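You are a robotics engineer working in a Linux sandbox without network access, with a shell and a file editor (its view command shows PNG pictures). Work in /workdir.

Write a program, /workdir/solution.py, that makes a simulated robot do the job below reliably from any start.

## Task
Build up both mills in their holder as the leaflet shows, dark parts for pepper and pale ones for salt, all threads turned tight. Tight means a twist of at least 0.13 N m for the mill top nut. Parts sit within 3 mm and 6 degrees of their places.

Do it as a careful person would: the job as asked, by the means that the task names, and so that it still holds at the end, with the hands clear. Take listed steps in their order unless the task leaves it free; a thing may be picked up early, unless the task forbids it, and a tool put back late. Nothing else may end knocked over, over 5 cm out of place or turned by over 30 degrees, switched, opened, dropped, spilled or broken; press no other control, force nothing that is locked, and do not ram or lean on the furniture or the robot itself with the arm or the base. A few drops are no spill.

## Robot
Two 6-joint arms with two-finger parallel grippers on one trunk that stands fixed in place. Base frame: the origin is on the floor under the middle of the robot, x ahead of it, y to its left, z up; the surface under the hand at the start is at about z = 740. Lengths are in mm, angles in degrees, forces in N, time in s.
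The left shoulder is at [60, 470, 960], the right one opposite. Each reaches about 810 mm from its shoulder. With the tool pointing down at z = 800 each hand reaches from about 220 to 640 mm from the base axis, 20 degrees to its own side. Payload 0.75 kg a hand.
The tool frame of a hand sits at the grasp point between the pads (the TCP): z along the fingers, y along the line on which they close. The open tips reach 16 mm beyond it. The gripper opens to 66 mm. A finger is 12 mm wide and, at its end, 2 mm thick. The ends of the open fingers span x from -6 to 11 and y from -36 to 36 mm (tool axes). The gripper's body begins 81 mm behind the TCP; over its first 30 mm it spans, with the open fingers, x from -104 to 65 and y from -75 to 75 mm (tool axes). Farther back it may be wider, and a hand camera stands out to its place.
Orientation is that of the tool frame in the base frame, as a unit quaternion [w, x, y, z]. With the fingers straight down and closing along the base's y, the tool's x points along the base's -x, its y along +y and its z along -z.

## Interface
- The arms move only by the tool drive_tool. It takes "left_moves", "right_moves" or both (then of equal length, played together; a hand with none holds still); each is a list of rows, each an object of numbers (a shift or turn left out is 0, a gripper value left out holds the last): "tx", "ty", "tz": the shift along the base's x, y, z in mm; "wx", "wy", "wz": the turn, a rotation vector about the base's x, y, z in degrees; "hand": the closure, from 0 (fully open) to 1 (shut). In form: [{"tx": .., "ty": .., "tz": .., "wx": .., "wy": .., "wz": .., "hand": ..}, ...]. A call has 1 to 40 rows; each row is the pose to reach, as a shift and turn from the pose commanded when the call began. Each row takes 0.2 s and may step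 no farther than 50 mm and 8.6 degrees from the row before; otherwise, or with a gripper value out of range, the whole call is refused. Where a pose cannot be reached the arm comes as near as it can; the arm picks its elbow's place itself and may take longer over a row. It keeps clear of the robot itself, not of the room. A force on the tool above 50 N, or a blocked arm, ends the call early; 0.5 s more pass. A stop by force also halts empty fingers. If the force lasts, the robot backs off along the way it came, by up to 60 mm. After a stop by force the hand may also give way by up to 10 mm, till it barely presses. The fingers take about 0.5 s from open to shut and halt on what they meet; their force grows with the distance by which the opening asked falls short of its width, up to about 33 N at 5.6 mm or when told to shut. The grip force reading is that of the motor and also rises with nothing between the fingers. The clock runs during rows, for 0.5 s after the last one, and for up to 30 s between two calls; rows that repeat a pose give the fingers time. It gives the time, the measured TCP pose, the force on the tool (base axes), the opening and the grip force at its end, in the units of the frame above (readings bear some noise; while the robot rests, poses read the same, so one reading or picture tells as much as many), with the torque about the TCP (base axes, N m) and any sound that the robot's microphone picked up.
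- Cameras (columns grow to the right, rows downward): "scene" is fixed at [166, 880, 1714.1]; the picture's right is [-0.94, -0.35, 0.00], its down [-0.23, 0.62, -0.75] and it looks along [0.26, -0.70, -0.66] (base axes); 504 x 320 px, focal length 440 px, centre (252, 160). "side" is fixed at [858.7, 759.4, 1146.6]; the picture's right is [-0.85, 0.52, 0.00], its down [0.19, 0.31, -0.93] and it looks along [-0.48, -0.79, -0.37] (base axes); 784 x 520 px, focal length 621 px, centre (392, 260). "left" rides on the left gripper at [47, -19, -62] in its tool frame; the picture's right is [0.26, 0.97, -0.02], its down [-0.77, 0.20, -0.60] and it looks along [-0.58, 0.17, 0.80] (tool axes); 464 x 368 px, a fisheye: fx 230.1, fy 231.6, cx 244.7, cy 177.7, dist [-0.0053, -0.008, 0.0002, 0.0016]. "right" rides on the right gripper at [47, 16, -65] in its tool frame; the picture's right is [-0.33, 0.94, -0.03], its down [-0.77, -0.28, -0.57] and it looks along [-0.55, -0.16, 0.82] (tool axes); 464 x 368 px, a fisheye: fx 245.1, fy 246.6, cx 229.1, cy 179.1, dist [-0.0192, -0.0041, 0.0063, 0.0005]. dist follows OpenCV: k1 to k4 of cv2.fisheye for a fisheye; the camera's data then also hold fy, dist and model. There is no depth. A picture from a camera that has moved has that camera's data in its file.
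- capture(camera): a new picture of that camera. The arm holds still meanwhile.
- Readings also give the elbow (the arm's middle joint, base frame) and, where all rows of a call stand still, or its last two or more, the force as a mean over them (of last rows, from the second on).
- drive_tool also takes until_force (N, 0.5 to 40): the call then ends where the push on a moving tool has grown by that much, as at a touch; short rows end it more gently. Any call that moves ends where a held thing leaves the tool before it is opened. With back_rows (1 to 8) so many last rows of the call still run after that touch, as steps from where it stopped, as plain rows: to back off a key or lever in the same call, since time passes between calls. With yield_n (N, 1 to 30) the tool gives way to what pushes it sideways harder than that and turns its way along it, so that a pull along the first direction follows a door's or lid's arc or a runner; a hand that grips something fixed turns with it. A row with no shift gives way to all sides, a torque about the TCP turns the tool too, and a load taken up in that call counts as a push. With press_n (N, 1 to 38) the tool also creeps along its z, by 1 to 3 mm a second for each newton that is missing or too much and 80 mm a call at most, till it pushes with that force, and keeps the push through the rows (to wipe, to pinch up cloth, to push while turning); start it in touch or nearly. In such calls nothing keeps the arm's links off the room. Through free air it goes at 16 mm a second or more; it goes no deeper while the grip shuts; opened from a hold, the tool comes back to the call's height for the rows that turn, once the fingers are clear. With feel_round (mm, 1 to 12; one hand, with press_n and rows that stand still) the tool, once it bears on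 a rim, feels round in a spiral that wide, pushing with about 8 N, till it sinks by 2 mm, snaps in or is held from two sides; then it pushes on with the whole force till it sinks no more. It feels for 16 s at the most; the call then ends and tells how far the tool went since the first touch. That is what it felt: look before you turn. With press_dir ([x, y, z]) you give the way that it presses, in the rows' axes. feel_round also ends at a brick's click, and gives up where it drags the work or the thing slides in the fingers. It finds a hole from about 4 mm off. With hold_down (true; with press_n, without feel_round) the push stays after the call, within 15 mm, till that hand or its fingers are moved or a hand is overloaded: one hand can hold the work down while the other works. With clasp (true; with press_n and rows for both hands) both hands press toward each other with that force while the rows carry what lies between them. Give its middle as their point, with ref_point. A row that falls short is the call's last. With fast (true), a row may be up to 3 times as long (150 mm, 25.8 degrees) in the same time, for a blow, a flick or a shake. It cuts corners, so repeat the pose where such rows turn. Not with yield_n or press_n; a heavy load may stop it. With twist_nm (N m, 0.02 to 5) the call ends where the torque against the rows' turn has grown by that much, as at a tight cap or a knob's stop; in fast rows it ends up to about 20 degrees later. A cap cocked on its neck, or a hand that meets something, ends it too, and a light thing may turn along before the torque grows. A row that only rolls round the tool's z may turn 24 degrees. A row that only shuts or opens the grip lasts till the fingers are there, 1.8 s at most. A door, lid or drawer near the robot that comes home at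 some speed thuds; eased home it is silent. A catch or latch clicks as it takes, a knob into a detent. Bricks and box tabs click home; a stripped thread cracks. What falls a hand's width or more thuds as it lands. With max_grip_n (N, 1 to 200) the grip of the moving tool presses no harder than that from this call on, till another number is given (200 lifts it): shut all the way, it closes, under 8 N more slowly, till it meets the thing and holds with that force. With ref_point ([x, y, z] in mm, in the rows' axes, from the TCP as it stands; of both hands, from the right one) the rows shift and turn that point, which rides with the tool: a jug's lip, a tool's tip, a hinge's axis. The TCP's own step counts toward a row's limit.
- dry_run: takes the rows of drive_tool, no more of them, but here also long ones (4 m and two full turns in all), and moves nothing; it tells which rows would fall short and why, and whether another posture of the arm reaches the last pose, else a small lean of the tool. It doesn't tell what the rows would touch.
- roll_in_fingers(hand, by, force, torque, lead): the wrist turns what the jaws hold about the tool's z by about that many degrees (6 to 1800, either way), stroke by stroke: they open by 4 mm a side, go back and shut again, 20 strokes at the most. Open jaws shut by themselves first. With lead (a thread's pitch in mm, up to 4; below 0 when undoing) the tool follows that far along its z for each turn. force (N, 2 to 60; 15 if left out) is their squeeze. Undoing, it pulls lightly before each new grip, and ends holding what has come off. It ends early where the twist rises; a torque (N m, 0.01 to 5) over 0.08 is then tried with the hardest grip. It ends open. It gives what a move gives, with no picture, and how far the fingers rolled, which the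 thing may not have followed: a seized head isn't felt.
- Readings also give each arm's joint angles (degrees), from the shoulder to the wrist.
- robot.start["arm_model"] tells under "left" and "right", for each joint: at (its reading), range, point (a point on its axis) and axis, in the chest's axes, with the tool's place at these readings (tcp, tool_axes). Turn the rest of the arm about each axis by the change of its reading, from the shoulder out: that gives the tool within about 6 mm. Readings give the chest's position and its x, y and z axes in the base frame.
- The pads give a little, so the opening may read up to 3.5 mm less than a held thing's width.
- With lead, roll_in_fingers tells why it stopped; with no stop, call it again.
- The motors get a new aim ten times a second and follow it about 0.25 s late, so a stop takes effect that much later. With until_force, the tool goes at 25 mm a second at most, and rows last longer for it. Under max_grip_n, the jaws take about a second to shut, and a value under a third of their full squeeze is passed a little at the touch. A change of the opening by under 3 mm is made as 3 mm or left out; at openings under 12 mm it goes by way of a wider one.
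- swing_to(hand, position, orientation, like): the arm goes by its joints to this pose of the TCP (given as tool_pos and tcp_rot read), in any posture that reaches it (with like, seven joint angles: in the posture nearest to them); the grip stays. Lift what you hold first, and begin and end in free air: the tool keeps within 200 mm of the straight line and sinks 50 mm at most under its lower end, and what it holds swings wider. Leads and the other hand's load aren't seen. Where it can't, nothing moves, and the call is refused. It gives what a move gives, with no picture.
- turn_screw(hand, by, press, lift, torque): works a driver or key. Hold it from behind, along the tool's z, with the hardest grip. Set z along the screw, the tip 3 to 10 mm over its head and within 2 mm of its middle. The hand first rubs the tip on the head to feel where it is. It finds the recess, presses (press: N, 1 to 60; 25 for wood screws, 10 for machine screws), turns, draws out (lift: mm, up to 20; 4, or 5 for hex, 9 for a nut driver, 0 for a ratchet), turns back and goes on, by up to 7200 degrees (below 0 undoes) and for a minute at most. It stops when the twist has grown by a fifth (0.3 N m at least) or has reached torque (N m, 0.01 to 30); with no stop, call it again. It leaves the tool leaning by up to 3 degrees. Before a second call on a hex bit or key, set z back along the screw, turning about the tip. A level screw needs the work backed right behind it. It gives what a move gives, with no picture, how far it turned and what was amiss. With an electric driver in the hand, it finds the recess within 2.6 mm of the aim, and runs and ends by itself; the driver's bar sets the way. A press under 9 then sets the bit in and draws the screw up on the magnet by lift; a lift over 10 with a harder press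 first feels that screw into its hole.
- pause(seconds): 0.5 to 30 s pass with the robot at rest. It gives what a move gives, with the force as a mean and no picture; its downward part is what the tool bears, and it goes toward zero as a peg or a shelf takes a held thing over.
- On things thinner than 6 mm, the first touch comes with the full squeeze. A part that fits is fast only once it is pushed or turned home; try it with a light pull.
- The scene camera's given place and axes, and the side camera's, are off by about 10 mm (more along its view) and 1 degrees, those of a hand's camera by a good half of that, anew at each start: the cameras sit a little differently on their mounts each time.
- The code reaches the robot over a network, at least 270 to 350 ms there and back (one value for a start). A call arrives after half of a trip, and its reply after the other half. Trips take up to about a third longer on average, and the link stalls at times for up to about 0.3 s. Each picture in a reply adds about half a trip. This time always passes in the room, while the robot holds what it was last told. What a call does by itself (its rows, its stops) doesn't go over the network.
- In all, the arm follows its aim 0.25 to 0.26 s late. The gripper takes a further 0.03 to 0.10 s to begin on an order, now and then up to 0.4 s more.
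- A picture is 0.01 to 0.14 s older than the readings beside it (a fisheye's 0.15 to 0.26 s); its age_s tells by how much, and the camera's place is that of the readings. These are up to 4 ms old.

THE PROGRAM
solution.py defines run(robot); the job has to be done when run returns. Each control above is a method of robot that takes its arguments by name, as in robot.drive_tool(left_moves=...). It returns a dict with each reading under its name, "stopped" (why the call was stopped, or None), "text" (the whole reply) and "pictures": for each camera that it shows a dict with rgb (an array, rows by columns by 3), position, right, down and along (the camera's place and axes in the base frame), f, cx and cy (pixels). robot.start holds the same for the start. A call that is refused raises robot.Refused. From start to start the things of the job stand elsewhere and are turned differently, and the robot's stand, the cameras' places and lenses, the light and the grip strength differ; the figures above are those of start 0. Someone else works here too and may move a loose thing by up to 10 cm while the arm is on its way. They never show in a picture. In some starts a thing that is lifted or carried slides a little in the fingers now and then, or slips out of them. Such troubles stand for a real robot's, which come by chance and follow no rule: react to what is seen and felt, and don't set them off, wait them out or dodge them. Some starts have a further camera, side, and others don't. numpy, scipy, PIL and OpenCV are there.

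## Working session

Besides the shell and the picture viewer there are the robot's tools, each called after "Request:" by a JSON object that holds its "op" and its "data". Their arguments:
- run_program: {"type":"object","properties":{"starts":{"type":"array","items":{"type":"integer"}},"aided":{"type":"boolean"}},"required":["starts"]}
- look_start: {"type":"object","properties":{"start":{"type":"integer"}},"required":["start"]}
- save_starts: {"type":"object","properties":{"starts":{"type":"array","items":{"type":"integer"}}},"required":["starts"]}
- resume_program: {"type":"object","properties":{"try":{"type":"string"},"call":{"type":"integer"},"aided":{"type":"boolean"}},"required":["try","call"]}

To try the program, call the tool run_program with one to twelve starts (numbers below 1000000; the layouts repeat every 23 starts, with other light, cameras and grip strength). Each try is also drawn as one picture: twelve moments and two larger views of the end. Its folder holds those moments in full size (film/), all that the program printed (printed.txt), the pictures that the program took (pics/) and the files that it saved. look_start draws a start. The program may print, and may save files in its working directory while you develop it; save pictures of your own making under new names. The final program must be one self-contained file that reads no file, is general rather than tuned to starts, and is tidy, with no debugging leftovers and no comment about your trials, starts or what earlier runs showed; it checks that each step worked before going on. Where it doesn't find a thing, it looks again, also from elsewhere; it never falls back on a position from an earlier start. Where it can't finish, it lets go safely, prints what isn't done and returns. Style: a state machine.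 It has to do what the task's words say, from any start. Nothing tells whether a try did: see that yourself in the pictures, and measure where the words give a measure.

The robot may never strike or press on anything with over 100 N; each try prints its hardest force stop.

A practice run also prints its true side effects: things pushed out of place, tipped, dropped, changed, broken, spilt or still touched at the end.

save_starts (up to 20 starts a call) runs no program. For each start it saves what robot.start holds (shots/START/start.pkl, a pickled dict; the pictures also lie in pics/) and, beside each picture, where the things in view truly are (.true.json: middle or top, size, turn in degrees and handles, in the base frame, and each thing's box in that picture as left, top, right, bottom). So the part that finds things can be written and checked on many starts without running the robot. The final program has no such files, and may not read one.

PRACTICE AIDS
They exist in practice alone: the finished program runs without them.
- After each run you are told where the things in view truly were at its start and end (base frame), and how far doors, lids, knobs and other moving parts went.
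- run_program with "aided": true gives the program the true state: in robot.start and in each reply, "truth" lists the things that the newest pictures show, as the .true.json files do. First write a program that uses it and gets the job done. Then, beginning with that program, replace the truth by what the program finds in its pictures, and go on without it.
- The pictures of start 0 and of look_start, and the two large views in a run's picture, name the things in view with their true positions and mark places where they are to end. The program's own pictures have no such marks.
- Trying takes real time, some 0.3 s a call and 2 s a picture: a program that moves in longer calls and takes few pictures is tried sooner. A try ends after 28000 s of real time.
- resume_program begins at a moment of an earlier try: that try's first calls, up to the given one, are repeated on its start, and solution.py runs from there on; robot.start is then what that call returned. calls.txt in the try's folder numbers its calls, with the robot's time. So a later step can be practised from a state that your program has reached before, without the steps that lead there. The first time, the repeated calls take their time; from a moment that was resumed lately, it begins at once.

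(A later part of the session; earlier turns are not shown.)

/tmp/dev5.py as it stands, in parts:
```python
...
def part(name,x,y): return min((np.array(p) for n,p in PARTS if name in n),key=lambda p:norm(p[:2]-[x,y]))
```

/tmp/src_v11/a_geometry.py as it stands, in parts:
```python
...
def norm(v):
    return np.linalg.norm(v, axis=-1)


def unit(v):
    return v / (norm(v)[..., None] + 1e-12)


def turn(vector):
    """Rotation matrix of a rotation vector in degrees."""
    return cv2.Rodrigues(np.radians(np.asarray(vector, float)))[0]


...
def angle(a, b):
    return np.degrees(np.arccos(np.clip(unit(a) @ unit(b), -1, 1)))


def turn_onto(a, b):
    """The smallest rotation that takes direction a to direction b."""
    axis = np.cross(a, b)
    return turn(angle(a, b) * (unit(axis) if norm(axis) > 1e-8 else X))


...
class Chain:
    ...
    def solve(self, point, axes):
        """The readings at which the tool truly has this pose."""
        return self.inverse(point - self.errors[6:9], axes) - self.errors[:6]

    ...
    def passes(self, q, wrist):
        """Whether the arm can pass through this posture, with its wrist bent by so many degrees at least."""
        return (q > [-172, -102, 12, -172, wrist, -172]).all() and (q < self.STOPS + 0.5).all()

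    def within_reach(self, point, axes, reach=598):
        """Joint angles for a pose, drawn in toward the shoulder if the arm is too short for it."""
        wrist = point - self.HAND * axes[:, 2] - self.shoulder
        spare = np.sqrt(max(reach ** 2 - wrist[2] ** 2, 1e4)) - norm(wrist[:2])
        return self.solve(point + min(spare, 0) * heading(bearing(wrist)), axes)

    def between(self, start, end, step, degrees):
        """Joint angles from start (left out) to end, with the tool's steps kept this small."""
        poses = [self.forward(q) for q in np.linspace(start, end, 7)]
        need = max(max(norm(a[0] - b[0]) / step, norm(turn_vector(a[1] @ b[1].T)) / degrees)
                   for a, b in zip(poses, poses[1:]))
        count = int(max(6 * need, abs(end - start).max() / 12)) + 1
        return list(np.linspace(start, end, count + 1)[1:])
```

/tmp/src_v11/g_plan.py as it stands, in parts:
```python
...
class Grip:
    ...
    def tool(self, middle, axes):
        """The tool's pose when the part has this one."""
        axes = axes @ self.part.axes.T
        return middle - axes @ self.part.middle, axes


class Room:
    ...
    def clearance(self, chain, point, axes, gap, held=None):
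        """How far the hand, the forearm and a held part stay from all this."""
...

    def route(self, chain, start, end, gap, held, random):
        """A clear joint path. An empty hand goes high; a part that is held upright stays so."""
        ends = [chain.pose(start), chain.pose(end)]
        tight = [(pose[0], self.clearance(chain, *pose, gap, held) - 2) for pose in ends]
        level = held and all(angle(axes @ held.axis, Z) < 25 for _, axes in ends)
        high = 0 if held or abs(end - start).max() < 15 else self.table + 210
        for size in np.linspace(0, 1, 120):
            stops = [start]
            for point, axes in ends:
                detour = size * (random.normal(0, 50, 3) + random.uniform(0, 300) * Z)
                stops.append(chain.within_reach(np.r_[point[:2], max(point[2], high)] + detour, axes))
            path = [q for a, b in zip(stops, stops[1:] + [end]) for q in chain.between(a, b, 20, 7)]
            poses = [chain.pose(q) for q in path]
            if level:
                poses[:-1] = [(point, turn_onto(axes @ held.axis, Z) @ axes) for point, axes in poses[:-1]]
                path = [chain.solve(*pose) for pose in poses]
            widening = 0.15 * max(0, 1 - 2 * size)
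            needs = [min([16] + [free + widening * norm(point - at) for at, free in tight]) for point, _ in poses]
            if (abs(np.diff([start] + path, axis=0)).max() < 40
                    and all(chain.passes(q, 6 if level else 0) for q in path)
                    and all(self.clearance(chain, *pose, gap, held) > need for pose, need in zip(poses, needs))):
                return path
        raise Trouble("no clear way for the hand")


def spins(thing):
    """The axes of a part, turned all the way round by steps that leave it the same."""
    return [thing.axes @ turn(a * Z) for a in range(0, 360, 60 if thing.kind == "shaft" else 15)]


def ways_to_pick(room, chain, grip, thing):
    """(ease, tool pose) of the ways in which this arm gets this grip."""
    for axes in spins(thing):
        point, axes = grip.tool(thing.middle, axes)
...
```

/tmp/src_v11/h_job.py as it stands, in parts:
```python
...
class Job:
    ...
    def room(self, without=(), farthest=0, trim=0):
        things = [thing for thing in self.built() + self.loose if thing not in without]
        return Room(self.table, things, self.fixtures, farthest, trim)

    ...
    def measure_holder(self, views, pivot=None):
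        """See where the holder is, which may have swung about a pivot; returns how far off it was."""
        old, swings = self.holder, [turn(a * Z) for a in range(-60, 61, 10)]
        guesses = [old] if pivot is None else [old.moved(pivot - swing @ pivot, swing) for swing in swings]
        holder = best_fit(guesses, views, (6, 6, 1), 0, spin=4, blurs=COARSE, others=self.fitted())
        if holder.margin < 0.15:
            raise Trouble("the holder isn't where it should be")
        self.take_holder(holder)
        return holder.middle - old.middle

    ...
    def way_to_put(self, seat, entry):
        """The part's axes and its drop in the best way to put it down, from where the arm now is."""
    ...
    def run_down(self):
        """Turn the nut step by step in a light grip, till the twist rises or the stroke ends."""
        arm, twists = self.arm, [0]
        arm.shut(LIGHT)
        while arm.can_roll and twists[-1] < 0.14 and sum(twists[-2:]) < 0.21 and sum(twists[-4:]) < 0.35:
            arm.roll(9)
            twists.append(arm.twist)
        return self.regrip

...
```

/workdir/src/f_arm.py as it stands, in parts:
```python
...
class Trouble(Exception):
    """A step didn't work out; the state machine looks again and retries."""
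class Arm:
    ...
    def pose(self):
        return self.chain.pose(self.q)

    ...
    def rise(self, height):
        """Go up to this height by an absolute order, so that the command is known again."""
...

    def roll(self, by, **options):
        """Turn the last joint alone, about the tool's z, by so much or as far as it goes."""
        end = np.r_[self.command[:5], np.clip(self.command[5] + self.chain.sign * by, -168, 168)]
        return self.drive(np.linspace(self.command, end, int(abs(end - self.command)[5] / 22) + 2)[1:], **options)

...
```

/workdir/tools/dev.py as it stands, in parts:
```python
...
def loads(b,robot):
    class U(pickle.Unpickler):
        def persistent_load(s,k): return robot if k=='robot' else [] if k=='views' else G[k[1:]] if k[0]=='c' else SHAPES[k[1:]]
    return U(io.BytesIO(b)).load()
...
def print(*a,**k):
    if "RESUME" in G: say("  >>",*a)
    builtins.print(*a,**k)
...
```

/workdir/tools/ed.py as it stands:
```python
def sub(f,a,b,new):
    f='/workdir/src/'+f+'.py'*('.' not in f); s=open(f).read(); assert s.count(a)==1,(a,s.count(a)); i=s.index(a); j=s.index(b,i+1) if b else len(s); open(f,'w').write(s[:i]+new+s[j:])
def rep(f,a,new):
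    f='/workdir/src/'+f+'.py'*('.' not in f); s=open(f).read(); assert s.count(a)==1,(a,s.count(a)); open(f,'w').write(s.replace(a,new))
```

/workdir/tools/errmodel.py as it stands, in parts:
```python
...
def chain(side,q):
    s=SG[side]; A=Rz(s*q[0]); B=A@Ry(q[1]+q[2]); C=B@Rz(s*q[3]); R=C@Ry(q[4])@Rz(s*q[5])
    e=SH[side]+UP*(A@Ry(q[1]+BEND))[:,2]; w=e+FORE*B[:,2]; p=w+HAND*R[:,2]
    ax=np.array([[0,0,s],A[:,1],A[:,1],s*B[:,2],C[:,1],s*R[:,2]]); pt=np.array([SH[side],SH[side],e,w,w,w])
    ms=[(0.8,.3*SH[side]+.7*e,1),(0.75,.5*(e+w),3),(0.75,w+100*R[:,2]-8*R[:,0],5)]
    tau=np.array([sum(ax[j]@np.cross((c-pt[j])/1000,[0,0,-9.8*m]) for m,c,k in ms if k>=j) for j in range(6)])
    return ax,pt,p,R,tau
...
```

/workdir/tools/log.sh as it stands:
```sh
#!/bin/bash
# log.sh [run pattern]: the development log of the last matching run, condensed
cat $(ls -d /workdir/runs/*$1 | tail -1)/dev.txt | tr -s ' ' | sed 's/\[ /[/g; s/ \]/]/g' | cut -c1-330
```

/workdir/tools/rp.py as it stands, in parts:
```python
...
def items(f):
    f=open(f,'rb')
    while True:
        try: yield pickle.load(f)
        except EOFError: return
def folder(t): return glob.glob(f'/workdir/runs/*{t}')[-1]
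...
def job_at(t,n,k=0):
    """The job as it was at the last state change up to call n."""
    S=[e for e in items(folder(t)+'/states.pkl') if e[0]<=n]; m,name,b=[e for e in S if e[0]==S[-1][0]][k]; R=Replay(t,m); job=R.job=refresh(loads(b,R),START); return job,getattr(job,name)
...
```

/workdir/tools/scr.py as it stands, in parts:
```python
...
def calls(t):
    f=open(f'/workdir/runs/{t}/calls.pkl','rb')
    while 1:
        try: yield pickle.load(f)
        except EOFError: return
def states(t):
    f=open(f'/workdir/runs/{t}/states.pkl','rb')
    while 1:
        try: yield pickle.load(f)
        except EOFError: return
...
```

```bash
cd /workdir/tools; ./lg 053_start27 780 1335 'measure_held|held' | cut -c1-260
```

```text
792 screw 12
 bear 0.2 [-0.5 1. -1.8] F 6.0 gap 23.0 [-112.0]
794 regrip 12
 bear -0.8 [0.1 -0.2 -0.] F 0.3 gap 21.6 [-112.0]
798 regrip nut [324.8 24.1 904.] mv [-0.1 0.5 -1.1] tilt 0.0 m 0.33 tf [4.2 0.9 2.] tilt 0
 adv 801 True (-0.5 3.2 -4.3) (0.6 1.3 -1.8) (-0.1 0.4 -1.5)
802 tighten 12
 twists 3 5 4 5 gap 22.8
807 run_down 12
 twists -1 0 1 1 1 3 0 -2 1 2 -1 2 -1 3 2 3 1 5 4 6 1 1 2 1 2 1 -1 0 6 -2 5 0 0 5 1 0 1 gap 23.0
845 regrip 12
 bear -0.8 [0.4 -0.5 0.9] F -2.6 gap 23.0 [-112.0]
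849 regrip nut [324.8 23.4 902.9] mv [0.1 -0.7 -1.1] tilt 0.0 m 0.36 tf [4.2 0.6 2.1] tilt 0
 adv 852 True (-1.0 -0.7 0.6) (-1.0 -0.7 0.6) (-0.8 -0.5 0.6)
853 tighten 12
 twists 1 7 3 -1 gap 22.3
858 run_down 12
 twists 9 6 3 6 5 4 5 7 2 0 2 3 0 5 7 12 15 gap 22.8
876 regrip 12
 bear -0.8 [-0.1 0.5 -0.3] F 0.4 gap 22.8 [-112.0]
880 regrip nut [324.8 23.6 902.6] mv [-0.1 0.2 -0.3] tilt 0.0 m 0.32 tf [4.2 0.4 2.4] tilt 0
 adv 883 True (-0.2 1.5 -0.3) (0.1 1.0 -0.9) (0.3 0.0 -1.1)
884 tighten 12
 bear 0.2 [0.5 -0.1 0.2] F 6.4 gap 22.3 [-112.0]
 bear 1.2 [-0.1 -0.1 -5.3] F 14.9 gap 21.4 [-112.0]
 >> pepper nut: tight, the wrist read 0.30 N m
 twists 9 11 14 16 10 11 19 17 16 16 19 20 21 17 26 18 25 23 30 gap 37.2
909 check 12
914 mill head [325.8 24.9 875.7] mv [0.6 0.7 -0.7] tilt 0.7 m 0.45 tf [4.2 0.1 2.3] tilt 0
914 check nut [324.8 25. 901.9] mv [-1.1 0.3 0.2] tilt 0.7 m 0.34 tf [4.2 0. 3.1] tilt 0
914 holder holder [280.5 -1.9 738.7] mv [9.4 -23.3 -0.6] tilt 0.0 m 0.24 tf [4.5 -1.1 15.3] tilt 0 dyaw -0
914 choose 13
914 fetch 13
919 holder holder [279.7 -1.5 740.6] mv [-0.8 0.4 1.9] tilt 0.0 m 0.22 tf [5.3 -1.5 13.4] tilt 0 dyaw 0
 adv 927 True (28.5 -15.1 21.4) (20.4 -10.4 16.9) (15.2 -8.2 11.7) (7.5 -6.2 8.1) (5.7 -4.1 4.9) (2.1 -1.8 1.0) (0.5 -0.6 -0.0) (0.1 -0.4 -0.0)
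946 holder holder [302.1 -18.4 740.3] mv [-31.2 43.7 -0.3] tilt 0.0 m 0.35 tf [3.9 -1.6 13.7] tilt 0 dyaw -0
946 choose 13
946 rearrange 13
946 pick 13 right salt nut None [641.7 -295.3 746.6] pitch -15 h 10 aside
951 pick nut [641.6 -295.9 746.1] mv [-0.2 -0.5 -0.5] tilt 1.6 m 0.45 tf [2.4 -2.1 2.9] tilt 0
 likeness 1.78 tilt 2
 adv 956 True (-6.7 1.0 27.9) (-3.3 0.2 13.5) (-2.0 0.4 6.4) (-0.3 0.1 2.6) (0.8 0.5 0.5)
957 lift 13
959 put_aside 13 gap 22.3
 adv 967 True (0.1 0.1 6.6) (0.0 -0.4 2.3) (-1.1 -2.0 -1.4) (0.7 -0.4 -1.9)
969 choose 13
969 pick 13 right salt nut None [335.4 -295.9 748.5] pitch 0 h 10 
974 pick nut [336. -296.2 748.4] mv [0.6 -0.3 -0.1] tilt 1.0 m 0.48 tf [3. -1.8 0.6] tilt 0
 likeness 1.89 tilt 1
 adv 979 True (0.2 0.7 24.2) (1.3 0.9 14.9) (0.4 -0.0 7.7) (0.8 0.3 2.4) (0.7 0.3 0.0)
980 lift 13
982 aim 13 gap 22.3
987 nut_is_square nut [0.3 1. 10.8] mv [0.3 1. -0.7] tilt 2.8 m 0.52 tf [1.6 -0.8 -0.6] tilt 0
987 mill head [285.5 -67.4 878.7] mv [0.1 -2.6 0.1] tilt 0.5 m 0.22 tf [2.5 -1.6 -0.7] tilt 0
987 rod shaft [284.8 -68.6 829.6] mv [-0.3 1.6 -0.3] tilt 0.4 m 0.23 tf [3.2 -0.4 0.4] tilt 0 dyaw -5
987 thread 13
 adv 997 True (-0.3 0.1 12.3) (0.0 0.4 9.3) (-0.2 0.3 6.5) (0.3 1.0 3.5) (0.3 0.8 2.4) (-0.2 -0.7 -1.7) (-0.1 -0.9 -1.9) (0.2 -0.3 -3.2) (1.6 1.1 -3.5)
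 bear 0.2 [0.1 0.3 -0.1] F 10.1 gap 22.3 [-115.0]
 adv 1001 True (-0.1 0.1 -1.0) (-0.2 0.1 0.4)
1003 nut_has_caught head [288.9 -65.1 878.7] mv [3.4 2.3 0.] tilt 0.5 m 0.25 tf [1.1 -2.9 -0.7] tilt 1
1005 nut_has_caught head [287.4 -64.3 878.7] mv [2. 3.1 0.] tilt 0.5 m 0.22 tf [1.6 -2.7 -0.7] tilt 0
 caught True
1006 regrip 13
 bear -0.8 [0.2 0.1 -0.] F -1.7 gap 22.3 [-115.0]
1010 regrip nut [285.3 -67.3 908.4] mv [-2.9 -1.2 -0.2] tilt 0.0 m 0.35 tf [2.7 -0.7 1.6] tilt 0
 adv 1013 True (0.9 2.0 2.2) (-0.0 0.0 1.0) (-0.0 0.0 1.0)
1014 screw 13
 bear 0.2 [-0.1 0. -0.2] F 6.7 gap 23.3 [-115.0]
1016 regrip 13
 bear -0.8 [-0.1 -0.2 0.3] F -2.9 gap 23.3 [-115.0]
1020 regrip nut [284.1 -68. 907.1] mv [-1.3 -0.7 -1.3] tilt 0.0 m 0.37 tf [2.9 -1. 1.9] tilt 0
 adv 1023 True (0.4 -0.6 -1.7) (-0.3 -1.5 -1.7) (0.4 -0.3 0.1)
1024 screw 13
 bear 0.2 [-0.1 0.3 0.1] F 5.6 gap 22.8 [-115.0]
1026 regrip 13
 bear -0.8 [0.2 0.2 0.4] F 1.1 gap 22.8 [-115.0]
1030 regrip nut [284.1 -68.2 906.5] mv [0. -0.1 -0.6] tilt 0.0 m 0.38 tf [2.9 -0.8 1.5] tilt 0
 adv 1033 True (-0.2 1.6 0.8) (-0.2 1.5 0.8) (-0.0 0.9 0.1)
1034 screw 13
 bear 0.2 [-0.1 -0.7 -0.4] F 7.3 gap 23.3 [-115.0]
1036 regrip 13
 bear -0.8 [0.5 0.6 0.] F 0.3 gap 21.6 [-115.0]
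1040 regrip nut [283.2 -69.3 905.6] mv [-0.9 -1.2 -0.9] tilt 0.0 m 0.34 tf [3.8 -0.7 1.4] tilt 0
 adv 1043 True (0.4 -0.9 -3.7) (0.1 -1.7 -1.3) (0.0 -1.2 -0.9)
1044 screw 13
 bear 0.2 [0.3 0.7 -0.] F 8.1 gap 23.3 [-115.0]
1046 regrip 13
 bear -0.8 [-0.1 -0.7 -0.1] F 0.1 gap 21.6 [-115.0]
1052 regrip nut [282.2 -70.7 904.6] mv [-1. -1.3 -0.9] tilt 0.0 m 0.39 tf [2.8 -1.3 1.4] tilt 1
 adv 1058 True (2.6 2.1 22.9) (0.1 0.4 15.5) (-0.8 -0.8 8.1) (-0.8 -0.7 1.6) (-0.7 -1.0 -2.1) (-0.5 -0.1 -1.9)
1059 tighten 13
 twists 0 12 10 8 0 gap 22.8
1065 run_down 13
 twists -1 0 2 0 -6 3 0 -1 -4 -5 0 1 1 4 5 5 -1 0 0 2 1 3 5 5 -1 4 4 1 1 3 7 2 -1 -1 -2 -3 gap 23.0
1102 regrip 13
 bear -0.8 [0.1 -0.3 0.] F -1.1 gap 23.0 [-115.0]
1106 regrip nut [281.5 -71.1 903.4] mv [-0.7 -0.5 -1.3] tilt 0.0 m 0.38 tf [3.5 -0.9 1.6] tilt 1
 adv 1109 True (-0.4 -1.0 -1.2) (0.0 -0.6 -0.2) (-0.4 -0.4 -0.2)
1110 tighten 13
 twists 4 0 -1 1 gap 22.3
1115 run_down 13
 twists 1 5 1 4 1 1 2 -5 -2 2 -1 0 3 7 10 5 -1 2 5 6 9 10 0 -3 -1 2 -3 4 0 4 0 6 -1 5 2 3 10 gap 22.8
1153 regrip 13
 bear -0.8 [-0.3 -1. 0.4] F -4.2 gap 22.8 [-115.0]
1157 regrip nut [281.7 -70.1 903.1] mv [0.3 1. -0.2] tilt 0.0 m 0.35 tf [3.3 -0.9 1.9] tilt 0
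 adv 1160 True (0.7 0.7 1.9) (0.7 0.7 1.9) (0.5 0.3 0.6)
1161 tighten 13
 bear 0.2 [0.1 0.2 0.] F 8.6 gap 22.1 [128.0]
 bear 1.2 [0.2 0.1 -3.] F 15.8 gap 21.6 [128.0]
 >> salt nut: tight, the wrist read 0.28 N m
 twists 2 8 14 16 16 15 16 15 20 19 18 23 20 28 19 20 20 gap 37.2
1184 check 13
1189 mill head [281.7 -69.4 879.2] mv [-3.8 -1.9 0.4] tilt 0.5 m 0.33 tf [3.3 -1.6 -1.2] tilt 0
1189 check nut [281.7 -70.2 904.7] mv [-0. -0.6 -0.4] tilt 0.9 m 0.42 tf [3.3 -1.8 0.3] tilt 0
1189 holder holder [311.6 -26.7 740.2] mv [-25.1 35.2 -0.1] tilt 0.0 m 0.09 tf [-15.6 -96.3 13.8] tilt 0 dyaw -12
 >> check: the holder isn't where it should be
1189 recover 14
1189 start 14
1193 survey 14
 >> survey: the holder isn't to be seen
1255 recover 14
1255 start 14
1259 survey 14
1321 choose 14
 loose holder 0.14
1321 put_back 14
1324 holder holder [290.7 -115.8 739.4] mv [3.5 6.4 -1.4] tilt 0.0 m 0.30 tf [5.3 -7.2 14.6] tilt 0 dyaw 0
 adv 1329 False (7.0 -31.5 21.4) (4.8 -22.8 16.8) (4.3 -13.7 15.6) (5.6 -9.2 14.5) (6.3 -2.4 13.2)
 >> put_back: the fingers don't get round the cup
1329 recover 14
1331 start 14
1335 survey 14
 >> survey: the holder isn't to be seen
```

```bash
cd /workdir/tools; cat mk.py; cat exp.py | head -30; ./log.sh 053_start31 | grep -n "no clear" | head; ./log.sh 053_start31 | tail -60 | cut -c1-200 | grep -v measure_held
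```

```text
# mk.py [-r try call [-n state]] [-s stop expression] [-p patch code] [-f]: builds solution.py with the development layer
import argparse
from rp import *
ap=argparse.ArgumentParser(); ap.add_argument('-r',nargs=2); ap.add_argument('-n'); ap.add_argument('-s',default='count>400'); ap.add_argument('-p',default=''); a=ap.parse_args()
R=None
if a.r:
    n=int(a.r[1]); job,state=job_at(a.r[0],n); assert job.robot.n==n; R=(n,a.n or state.__name__,base64.b64encode(dumps(job)).decode()); print('resume',R[:2])
src=''.join(open(f).read() for f in sorted(glob.glob('/workdir/src/*.py')))+open('/workdir/tools/dev.py').read()+f'RESUME={R!r}\nSTOP={a.s!r}\nPATCH={a.p!r}\n'
compile(src,'s','exec'); open('/workdir/solution.py','w').write(src)
# builds solution.py = source + an experiment (stdin) on a clean try, with that try's calibration
from rp import *
P=Pics(sys.argv[1]); src=''.join(open(f).read() for f in sorted(glob.glob('/workdir/src/*.py')))
head=f"\nERR={[a.chain.errors.tolist() for a in P.job.arms]}\nTAB={P.job.table}\nimport pickle,base64\nMOUNT=pickle.loads(base64.b64decode({base64.b64encode(pickle.dumps([a.mount for a in P.job.arms]))!r}))\nST={ {k:np.array(v).tolist() for k,v in P.job.robot.start.items() if k.endswith(('tool_pos','tcp_rot','finger_gap'))} }\n"
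head+='''
np.set_printoptions(precision=1,suppress=True,linewidth=200)
def make(robot):
    global read_mount
    read_mount=lambda r,p,side: MOUNT[side=='right']
    class R: start={**ST,**robot.start,'pictures':{'left':0,'right':0}}
    job=Job(R); job.robot=robot; job.table=TAB
    for a,e in zip(job.arms,ERR): a.robot=robot; a.chain.errors=np.array(e)
    return job
'''
open('/workdir/solution.py','w').write(src+head+sys.stdin.read())
1281: >> aim: no clear way for the hand
1287: >> put_aside: no clear way for the hand
1293: >> put_aside: no clear way for the hand
1299: >> put_aside: no clear way for the hand
1305: >> put_aside: no clear way for the hand
1311: >> put_aside: no clear way for the hand
1317: >> put_aside: no clear way for the hand
 fit 869 measure_mill body [311.1 50.5 818.8] moved [2.1 1.9 2.] tilt 0.9 m 0.25 true-fit [-2.1 0.5 -1.8] tilt 0
 fit 869 measure_rod shaft [310.8 49.1 837.4] moved [-0.9 -1.7 -0.1] tilt 0.4 m 0.29 true-fit [-2.8 0.9 -1.4] tilt 0 dyaw 1
869 1825s thread 8
 adv 880 True (1.1 -0.1 10.9) (1.1 -0.2 7.4) (0.3 0.8 5.2) (0.5 0.6 4.3) (-0.2 -1.1 2.8) (-0.7 -0.5 0.5) (-0.9 -0.5 -2.0) (-0.7 -0.4 -3.4) (-0.1 -0.0 -5.9) (-0.3 0.4 -7.8)
880 1845s lower 8
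 adv 882 True (-0.7 -0.2 26.6) (-1.0 -0.0 12.2)
 feel 887 (-0.8 -0.5 8.7) (-1.0 0.2 5.8) (-0.7 -0.3 2.8) (-0.1 -0.9 2.0) (0.2 -1.4 1.9)
889 1877s check 8
 fit 893 measure_mill body [310.2 51.6 819.7] moved [-0.9 1. 0.9] tilt 0.9 m 0.30 true-fit [-1.2 -1.6 -2.7] tilt 0
 fit 893 check guide [309.9 51.3 873.] moved [-0.6 0.6 0.4] tilt 0.4 m 0.30 true-fit [-1.9 -0.3 -3.] tilt 0
 fit 893 check guide [309.7 51.6 873.5] moved [-0.8 0.8 -3.1] tilt 2.4 m 0.30 true-fit [-1.7 -0.6 -3.5] tilt 0
893 1882s choose 9
893 1882s pick 9 right pepper guide None [381.5 -322.1 758.1] pitch 20 h 11 
 fit 900 pick guide [379.6 -320.8 758.7] moved [-1.8 1.3 0.6] tilt 25.2 m 0.38 true-fit [2.4 1.8 0.3] tilt 24
 likeness 1.22 tilt 25
 adv 905 True (-15.0 6.0 18.5) (-8.1 1.2 10.7) (-3.7 0.9 5.2) (-1.7 0.7 1.7) (-0.8 0.4 -0.1)
906 1903s lift 9
908 1907s aim 9 gap 15.5
 >> aim: no clear way for the hand
908 1908s recover 9
908 1908s lift 9
910 1913s put_aside 9 gap 15.5
 >> put_aside: no clear way for the hand
910 1914s recover 9
910 1914s lift 9
912 1918s put_aside 9 gap 15.5
 >> put_aside: no clear way for the hand
912 1919s recover 9
912 1919s lift 9
914 1923s put_aside 9 gap 15.5
 >> put_aside: no clear way for the hand
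914 1924s recover 9
914 1924s lift 9
916 1928s put_aside 9 gap 15.5
 >> put_aside: no clear way for the hand
916 1929s recover 9
916 1929s lift 9
918 1933s put_aside 9 gap 15.5
 >> put_aside: no clear way for the hand
918 1934s recover 9
918 1934s lift 9
920 1938s put_aside 9 gap 15.5
 >> put_aside: no clear way for the hand
920 1938s recover 9
920 1938s lift 9
```

```bash
cd /workdir; cat src/a_geometry.py
```

```text
"""Build up the pepper mill and the salt mill in their holder.

The hand cameras survey the table, which also calibrates the arms, and things are found by fitting their
outlines to the pictures. The holder is slid to where both hands reach it from above, each part is measured
in the fingers and passed over its shaft, the nuts are turned till the wrist reads the twist, and the holder
is slid back. Lengths are in mm and angles in degrees. The state machine, Job, is at the end of the file.
"""
import collections
import copy
import itertools

import cv2
import numpy as np
from scipy.spatial.transform import Rotation

X, Y, Z = np.eye(3)
STEPS = ("shaft", "ring", "spring", "body", "guide", "head", "nut")
SHADED = ("shaft", "ring", "body", "head")
SQUAT = ("ring", "guide", "head")
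SMALL = ("spring", "nut")
MILLS = ("pepper", "salt")
TABLE = 740.0  # nominal height; the true one is measured


# ---------------------------------------------------------------- geometry

def norm(v):
    return np.linalg.norm(v, axis=-1)


def unit(v):
    return v / (norm(v)[..., None] + 1e-12)


def turn(vector):
    """Rotation matrix of a rotation vector in degrees."""
    return cv2.Rodrigues(np.radians(np.asarray(vector, float)))[0]


def turn_vector(matrix):
    return np.degrees(Rotation.from_matrix(matrix).as_rotvec())


def angle(a, b):
    return np.degrees(np.arccos(np.clip(unit(a) @ unit(b), -1, 1)))


def turn_onto(a, b):
    """The smallest rotation that takes direction a to direction b."""
    axis = np.cross(a, b)
    return turn(angle(a, b) * (unit(axis) if norm(axis) > 1e-8 else X))


def wrap(degrees, period=360):
    return (degrees + period / 2) % period - period / 2


def bearing(v):
    return np.degrees(np.arctan2(v[..., 1], v[..., 0]))


def heading(degrees):
    a = np.radians(degrees)
    return np.stack([np.cos(a), np.sin(a), 0 * a], -1)


def attitude(azimuth, pitch, roll=0):
    """Tool axes: fingers down, then pitched toward the azimuth, then rolled."""
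    return turn(azimuth * Z) @ turn((180 - pitch) * Y) @ turn(roll * Z)


def sample(image, uv):
    """Bilinear lookup of an array of pixel positions, however it is shaped."""
    flat = np.ascontiguousarray(uv, np.float32).reshape(-1, 2)
    rows = np.pad(flat, ((0, 256 - len(flat) % 256), (0, 0))).reshape(-1, 256, 2)
    out = cv2.remap(image, rows, None, cv2.INTER_LINEAR)
    return out.reshape((-1,) + image.shape[2:])[:len(flat)].reshape(uv.shape[:-1] + image.shape[2:])


# -------------------------------------------------------------- kinematics

class Chain:
    """One arm's six joints, with the errors of their readings and of the camera's mount."""
    UPPER, FORE, HAND, BEND = 305.85, 300.0, 200.0, 11.225
    LOW = np.array([-170, -100, 20, -168, 14, -168])
    HIGH = np.array([170, 68.5, 172, 168, 120, 168])
    STOPS = np.array([173, 69.5, 175, 171, 123, 171])  # no order goes beyond these

    def __init__(self, side):
        self.side = side
        self.sign = 1 if side == "right" else -1
        self.shoulder = np.array([60, -470 * self.sign, 960.0])
        self.errors = np.zeros(15)

    def forward(self, q):
        """The tool's pose as the robot reads it."""
        base = turn(self.sign * q[0] * Z)
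        fore = base @ turn((q[1] + q[2]) * Y)
        axes = fore @ turn(self.sign * q[3] * Z) @ turn(q[4] * Y) @ turn(self.sign * q[5] * Z)
        upper = base @ turn((q[1] + self.BEND) * Y)
        return self.shoulder + self.UPPER * upper[:, 2] + self.FORE * fore[:, 2] + self.HAND * axes[:, 2], axes

    def inverse(self, point, axes):
        """Joint angles for a pose as the robot reads it; out of reach, the elbow is straight."""
        wrist = point - self.HAND * axes[:, 2] - self.shoulder
        elbow = np.arccos(min(1, (wrist @ wrist - self.UPPER ** 2 - self.FORE ** 2) / (2 * self.UPPER * self.FORE)))
        lean = (np.arctan2(norm(wrist[:2]), wrist[2])
                - np.arctan2(self.FORE * np.sin(elbow), self.UPPER + self.FORE * np.cos(elbow)))
        q1, q2 = np.degrees(lean) - self.BEND, np.degrees(elbow) + self.BEND
        m = (turn(bearing(wrist) * Z) @ turn((q1 + q2) * Y)).T @ axes
        return np.array([self.sign * bearing(wrist), q1, q2, self.sign * bearing(m[:, 2]),
                         angle(m[2], Z), self.sign * bearing(m[2] * [-1, 1, 1])])

    def pose(self, q):
        """Where the tool truly is at these readings."""
        point, axes = self.forward(q + self.errors[:6])
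        return point + self.errors[6:9], axes

    def solve(self, point, axes):
        """The readings at which the tool truly has this pose."""
        return self.inverse(point - self.errors[6:9], axes) - self.errors[:6]

    def slack(self, q):
        """Degrees left to the nearest joint limit or singular posture."""
        return min((q - self.LOW).min(), (self.HIGH - q).min())

    def passes(self, q, wrist):
        """Whether the arm can pass through this posture, with its wrist bent by so many degrees at least."""
        return (q > [-172, -102, 12, -172, wrist, -172]).all() and (q < self.STOPS + 0.5).all()

    def within_reach(self, point, axes, reach=598):
        """Joint angles for a pose, drawn in toward the shoulder if the arm is too short for it."""
        wrist = point - self.HAND * axes[:, 2] - self.shoulder
        spare = np.sqrt(max(reach ** 2 - wrist[2] ** 2, 1e4)) - norm(wrist[:2])
        return self.solve(point + min(spare, 0) * heading(bearing(wrist)), axes)

    def between(self, start, end, step, degrees):
        """Joint angles from start (left out) to end, with the tool's steps kept this small."""
        poses = [self.forward(q) for q in np.linspace(start, end, 7)]
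        need = max(max(norm(a[0] - b[0]) / step, norm(turn_vector(a[1] @ b[1].T)) / degrees)
                   for a, b in zip(poses, poses[1:]))
        count = int(max(6 * need, abs(end - start).max() / 12)) + 1
        return list(np.linspace(start, end, count + 1)[1:])
```

```bash
cd /workdir; diff -r src /tmp/src_v11 && echo same; cd tools; cat ed.py; python3 - <<'E'
from ed import *
rep('f_arm.py','''    def roll(self, by, **options):
        """Turn the last joint alone, about the tool's z, by so much or as far as it goes."""''','''    def roll(self, by, step=22, **options):
        """Turn the last joint alone, about the tool's z, by so much or as far as it goes."""''')
rep('f_arm.py','[5] / 22) + 2)[1:], **options)','[5] / step) + 2)[1:], **options)')
rep('h_job.py','            arm.roll(9)\n','            arm.roll(9, 2.5)\n')
E
diff -r ../src /tmp/src_v11; python3 mk.py -r 053_start27 1110 -s 'name in ("choose","recover")'
```

```text
same
def sub(f,a,b,new):
    f='/workdir/src/'+f+'.py'*('.' not in f); s=open(f).read(); assert s.count(a)==1,(a,s.count(a)); i=s.index(a); j=s.index(b,i+1) if b else len(s); open(f,'w').write(s[:i]+new+s[j:])
def rep(f,a,new):
    f='/workdir/src/'+f+'.py'*('.' not in f); s=open(f).read(); assert s.count(a)==1,(a,s.count(a)); open(f,'w').write(s.replace(a,new))
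diff -r ../src/f_arm.py /tmp/src_v11/f_arm.py
164c164
<     def roll(self, by, step=22, **options):
---
>     def roll(self, by, **options):
167c167
<         return self.drive(np.linspace(self.command, end, int(abs(end - self.command)[5] / step) + 2)[1:], **options)
---
>         return self.drive(np.linspace(self.command, end, int(abs(end - self.command)[5] / 22) + 2)[1:], **options)
diff -r ../src/h_job.py /tmp/src_v11/h_job.py
641c641
<             arm.roll(9, 2.5)
---
>             arm.roll(9)
resume (1110, 'tighten')
```

Request:
{"op": "resume_program", "data": {"try": "053_start27", "call": 1110, "aided": true}}

```text
start 27: the program ran to its end; ended at 1913 s after 65 calls; force stops 0; side effects: none; picture: runs/054_start27/film.png
truly, at the start (base frame, mm): mill holder middle [554.0, -89.0, 754.0], turned -114.0 degrees; pepper grinder shaft middle [588.0, 81.0, 823.0], turned 38.0 degrees; pepper grinder ring middle [546.0, 102.0, 755.0], turned -108.0 degrees; mill spring middle [468.0, 160.0, 761.0], turned 168.0 degrees; pepper mill body middle [607.0, 255.0, 798.0], turned 127.0 degrees; shaft guide middle [399.0, 327.0, 748.0], turned -157.0 degrees; pepper mill head middle [397.0, 129.0, 763.0], turned 29.0 degrees; salt grinder shaft middle [607.0, -260.0, 823.0], turned 55.0 degrees; salt grinder ring middle [423.0, -379.0, 755.0], turned -23.0 degrees; mill spring middle [544.0, -240.0, 761.0], turned -76.0 degrees; salt mill body middle [341.0, -231.0, 764.0], turned -88.0 degrees; shaft guide middle [431.0, -328.0, 756.0], turned -132.0 degrees; salt mill head middle [523.0, -307.0, 765.0], turned -108.0 degrees; mill top nut middle [520.0, 202.0, 757.0], turned 134.0 degrees; mill top nut middle [644.0, -298.0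, 749.0], turned 132.0 degrees; parts board middle [529.0, 161.0, 751.0], turned -102.0 degrees
truly, at the end (base frame, mm): mill holder middle [329.0, -48.0, 754.0], turned -158.0 degrees; pepper grinder shaft middle [379.0, -33.0, 830.0], turned -41.0 degrees; pepper grinder ring middle [379.0, -32.0, 769.0], turned 67.0 degrees; mill spring middle [379.0, -32.0, 789.0], turned 84.0 degrees; pepper mill body middle [379.0, -32.0, 811.0], turned 17.0 degrees; shaft guide middle [379.0, -33.0, 863.0], turned 71.0 degrees; pepper mill head middle [379.0, -33.0, 878.0], turned 9.0 degrees; salt grinder shaft middle [282.0, -73.0, 830.0], turned -163.0 degrees; salt grinder ring middle [282.0, -73.0, 769.0], turned -50.0 degrees; mill spring middle [282.0, -72.0, 789.0], turned 28.0 degrees; salt mill body middle [282.0, -73.0, 811.0], turned -141.0 degrees; shaft guide middle [282.0, -72.0, 863.0], turned -90.0 degrees; salt mill head middle [282.0, -72.0, 878.0], turned -144.0 degrees; mill top nut middle [379.0, -33.0, 905.0], turned -45.0 degrees; mill top nut middle [282.0, -72.0, 905.0], turned 165.0 degrees; parts board middle [504.0, -335.0, 751.0], turned -102.0 degrees
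salt nut: tight, the wrist read 0.26 N m
dev stop choose 14
```

```bash
cd /workdir/tools; ./py <<'E'
job,state=job_at('053_start31',908)
print(state.__name__)
arm=job.arm; grip=job.grip
print('q',arm.q,'pose',arm.pose[0],'tool z',arm.pose[1][:,2],'held tilt',angle(arm.pose[1]@grip.part.axis,Z))
seat,entry=job.seat(job.mill)
axes,drop=job.way_to_put(seat,entry)
p,a=grip.tool(seat.middle+(entry+12)*Z,axes)
print('end',arm.chain.solve(p,a))
# levelled start
pt,ax=arm.pose
print('levelled',arm.chain.solve(pt,turn_onto(ax@grip.part.axis,Z)@ax))
print('clear',job.room().clearance(arm.chain,pt,ax,arm.gap,grip.part))
E
```

```text
aim
q [ 43.2  14.2 142.9 -98.9  29.8 137. ] pose [ 375.3 -315.4  808.2] tool z [ 0.7 -0.1 -0.7] held tilt 23.227963325819307
end [ 64.2  33.9  63.  -14.1  90.6 117.5]
levelled [ 31.9  11.2 132.9 -25.4  20.9  56.2]
clear 16.875755287628863
```

```bash
cd /workdir/tools; ./lg 054_start27 0 5000 | cut -c1-260; python3 - <<'E'
from rp import *
for c in items('/workdir/runs/054_start27/calls.pkl'):
    r=c[3]; print(c[0],c[1][:5],round(r['right_moment'][2],2),np.round(r['right_contact_force'],0),r['right_joint angles'][6],r['right_finger_gap'],np.round(r['right_tool_pos'],1)) if c[0]>1128 else None
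E
```

```text
1110 tighten 13
1115 run_down 13
 twists 3 0 1 4 0 1 -6 -2 2 0 -2 2 2 0 0 4 -1 1 2 5 7 10 10 10 gap 22.8
1140 regrip 13
 bear -0.8 [-0.1 -0.4 0.] F -4.3 gap 22.8 []
1144 regrip nut [278.7 -71.1 903.2] mv [-2.8 -0. -0.1] tilt 0.0 m 0.37 tf [3.3 -0.9 1.8] tilt 0
 adv 1147 True (2.8 0.6 0.8) (-0.9 -0.2 0.6) (-1.0 -0.2 0.1)
1148 tighten 13
 bear 0.2 [0.2 0.5 -0.1] F 7.3 gap 22.6 [-129.0]
 bear 1.2 [0.1 0.5 -3.5] F 15.0 gap 22.3 [-129.0]
 >> salt nut: tight, the wrist read 0.26 N m
 twists 10 15 8 17 13 9 18 14 19 19 19 25 18 24 26 25 gap 37.4
1170 check 13
1175 mill head [278.5 -70.2 879.5] mv [-6.9 -2.8 0.7] tilt 0.5 m 0.30 tf [3.5 -1.8 -1.5] tilt 0
1175 check nut [278.9 -70.9 905.] mv [0.3 -0.4 -0.3] tilt 0.6 m 0.46 tf [3.1 -1.1 -0.] tilt 0
1175 holder holder [326.1 -46.1 740.8] mv [-9.8 18.6 0.5] tilt 0.0 m 0.24 tf [2.9 -1.9 13.2] tilt 0 dyaw -0
1175 choose 14
1129 drive 0.02 [-2. -3.  0.] -41.5 22.8 [285.8 -70.3 917.3]
1130 drive 0.0 [-3. -7.  0.] -32.7 22.8 [285.9 -70.2 917.3]
1131 drive 0.0 [-0. -2.  2.] -23.6 22.8 [285.9 -70.2 917.3]
1132 drive 0.04 [0. 0. 1.] -14.7 22.8 [285.9 -70.1 917.3]
1133 drive -0.01 [1. 0. 1.] -5.4 22.8 [285.9 -70.1 917.3]
1134 drive 0.01 [-2. -6. -2.] 3.3 22.8 [285.8 -70.2 917.3]
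1135 drive 0.02 [2. 3. 1.] 12.7 22.8 [285.6 -70.1 917.3]
1136 drive 0.05 [-2. -2. -0.] 21.2 22.8 [285.6 -70.1 917.3]
1137 drive 0.07 [-0. -1.  1.] 30.0 22.8 [285.7 -70.1 917.3]
1138 drive 0.1 [1. 0. 0.] 38.7 22.8 [285.7 -69.9 917.3]
1139 drive 0.1 [-2. -5.  1.] 47.7 22.8 [285.  -70.2 917.2]
1140 drive 0.1 [-1. -2.  0.] 56.7 22.8 [285.  -70.2 917.2]
1141 drive 0.12 [-5. -9. -4.] 56.8 22.8 [284.9 -70.6 917.2]
1142 drive 0.02 [0. 1. 1.] 57.4 37.9 [286.  -70.5 917.3]
1143 drive 0.02 [-2. -2. -1.] -168.2 37.9 [285.7 -70.8 917.5]Traceback (most recent call last):
  File "<stdin>", line 3, in <module>
KeyError: 'right_moment'
```

```bash
cd /workdir/tools; python3 - <<'E'
from ed import *
rep('h_job.py','for a in range(-60, 61, 10)]','for a in range(0, 360, 10)]')
rep('h_job.py','"""Turn the nut step by step in a light grip, till the twist rises or the stroke ends."""','"""Turn the nut in a light grip till the twist rises or the stroke ends; a jerk would hide the rise."""')
sub('g_plan.py','    def route(','def spins','''    def route(self, chain, start, end, gap, held, random):
        """A clear joint path. An empty hand goes high; a part that is held upright stays so, if may be."""
        ends = [chain.pose(start), chain.pose(end)]
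        tight = [(pose[0], self.clearance(chain, *pose, gap, held) - 2) for pose in ends]
        lean = max(angle(axes @ held.axis, Z) for _, axes in ends) if held else 180
        high = 0 if held or abs(end - start).max() < 15 else self.table + 210
        for size in np.linspace(0, 1, 120):
            stops = [start]
            for point, axes in ends:
                detour = size * (random.normal(0, 50, 3) + random.uniform(0, 300) * Z)
                stops.append(chain.within_reach(np.r_[point[:2], max(point[2], high)] + detour, axes))
            path = [q for a, b in zip(stops, stops[1:] + [end]) for q in chain.between(a, b, 20, 7)]
            poses = [chain.pose(q) for q in path]
            if lean < 25:
                most = lean + 180 * max(0, size - 0.5)
                poses = [(point, righted(axes, held.axis, most)) for point, axes in poses]
                path = [chain.solve(*pose) for pose in poses]
            widening = 0.15 * max(0, 1 - 2 * size)
            needs = [min([16] + [free + widening * norm(point - at) for at, free in tight]) for point, _ in poses]
            if (abs(np.diff([start] + path, axis=0)).max() < 40
                    and all(chain.passes(q, 6 if lean < 25 else 0) for q in path)
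                    and all(self.clearance(chain, *pose, gap, held) > need for pose, need in zip(poses, needs))):
                return path
        raise Trouble("no clear way for the hand")


def righted(axes, local, most):
    """Tool axes, turned till a direction in the tool frame leans by no more than this."""
    way = axes @ local
    return turn(max(0, angle(way, Z) - most) * unit(np.cross(way, Z))) @ axes


''')
E
grep -l "no clear way" /workdir/runs/05[23]*/dev.txt /workdir/runs/04*/dev.txt; ./py <<'E'
import time
for tr in ['053_start31','052_start31','052_start19','053_start19']:
    L=open(folder(tr)+'/dev.txt').read().split('\n'); last=None; seen=[]
    for l in L:
        if l[:1].isdigit(): last=l.split()
        if 'no clear way' in l and (last[0],last[2]) not in seen:
            seen.append((last[0],last[2]))
    print(tr,seen[:3])
    for n,name in seen[:2]:
        S=[s for s in items(folder(tr)+'/states.pkl') if s[0]==int(n)]
        k=[s[1] for s in S].index(name)
        job=loads(S[k][2],None); arm=job.arm; grip=job.grip
        seat,entry=job.seat(job.mill)
        try:
            axes,drop=job.way_to_put(seat,entry)
            p,a=grip.tool(seat.middle+(entry+12)*Z,axes); t=time.time()
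            path=job.room().route(arm.chain,arm.q,arm.chain.solve(p+30*a[:,1],a),arm.gap,grip.part,job.random)
            print(n,name,job.part.kind,len(path),'%.1fs'%(time.time()-t),np.round([angle(arm.chain.pose(q)[1]@grip.part.axis,Z) for q in path[::4]]),min(q[4] for q in path))
        except Trouble as e: print(n,name,e,arm.q,angle(arm.pose[1]@grip.part.axis,Z))
E
```

```text
/workdir/runs/052_start100/dev.txt
/workdir/runs/052_start19/dev.txt
/workdir/runs/052_start31/dev.txt
/workdir/runs/053_start19/dev.txt
/workdir/runs/053_start31/dev.txt
/workdir/runs/040_start8/dev.txt
/workdir/runs/041_start31/dev.txt
/workdir/runs/048_start106/dev.txt
053_start31 [('908', 'aim'), ('910', 'put_aside'), ('912', 'put_aside')]
908 aim guide 27 0.0s [23. 23. 23. 23. 23. 16.  3.] 29.737116586179653
910 put_aside guide 24 0.0s [23. 23. 23. 23. 17.  6.] 28.895015764794536
052_start31 [('883', 'aim'), ('885', 'put_aside')]
883 aim guide 22 0.0s [22. 22. 22. 18. 10.  1.] 31.33718924808597
885 put_aside guide 20 0.0s [22. 22. 19. 13.  4.] 35.447064985137445
052_start19 [('111', 'lower'), ('345', 'aim')]
111 lower shaft 3 0.0s [0.] 75.2577721993265
345 aim ring 35 0.4s [14. 14. 14. 14. 14. 14. 14.  7.  0.] 20.829304940159766
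053_start19 [('247', 'aim')]
247 aim ring 34 0.2s [18. 18. 18. 17. 15. 12.  8.  4.  0.] 26.13680418164681
```

```bash
cd /workdir/tools; for s in 44 23 105 19; do echo == $s; ./log.sh 053_start$s | awk '/^[0-9]/{n=$1} />>|^ !/{print n, $0}' | cut -c1-200; done
```

```text
== 44
66  >> tow: the holder isn't where it should be
884  >> pepper nut: tight, the wrist read 0.36 N m
982  >> regrip: the fingers don't get round the nut
1236  >> salt nut: tight, the wrist read 0.32 N m
1283  >> pepper mill: built up and tight
1283  >> salt mill: built up and tight
== 23
846  ! 874 drive_tool {} stopped in row 1 (left hand): the held thing left the tool; the commanded pose is now the measured one | 
846  >> run_down: stopped in row 1 (left hand): the held thing left the tool; the commanded pose is now the measured one
910  >> salt nut: tight, the wrist read 0.30 N m
1164  >> pepper nut: tight, the wrist read 0.36 N m
1224  >> pepper mill: built up and tight
1224  >> salt mill: built up and tight
== 105
304  >> check: the spring doesn't show on its mill
375  >> check: the spring doesn't show on its mill
448  >> check: the spring doesn't show on its mill
519  >> check: the spring doesn't show on its mill
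926  >> pick: the guide isn't where it was
1338  >> pepper nut: tight, the wrist read 0.27 N m
1527  >> salt nut: tight, the wrist read 0.31 N m
1544  >> check: the nut doesn't show on its mill
1653  >> pepper mill: built up and tight
1653  >> salt mill: built up and tight
== 19
247  >> aim: no clear way for the hand
622  >> choose: a guide isn't to be seen
755  >> pick: the head isn't where it was
1122  >> pepper nut: tight, the wrist read 0.28 N m
1150  >> aim: the shaft isn't where it was
1469  >> salt nut: tight, the wrist read 0.32 N m
1531  >> pepper mill: built up and tight
1531  >> salt mill: built up and tight
```

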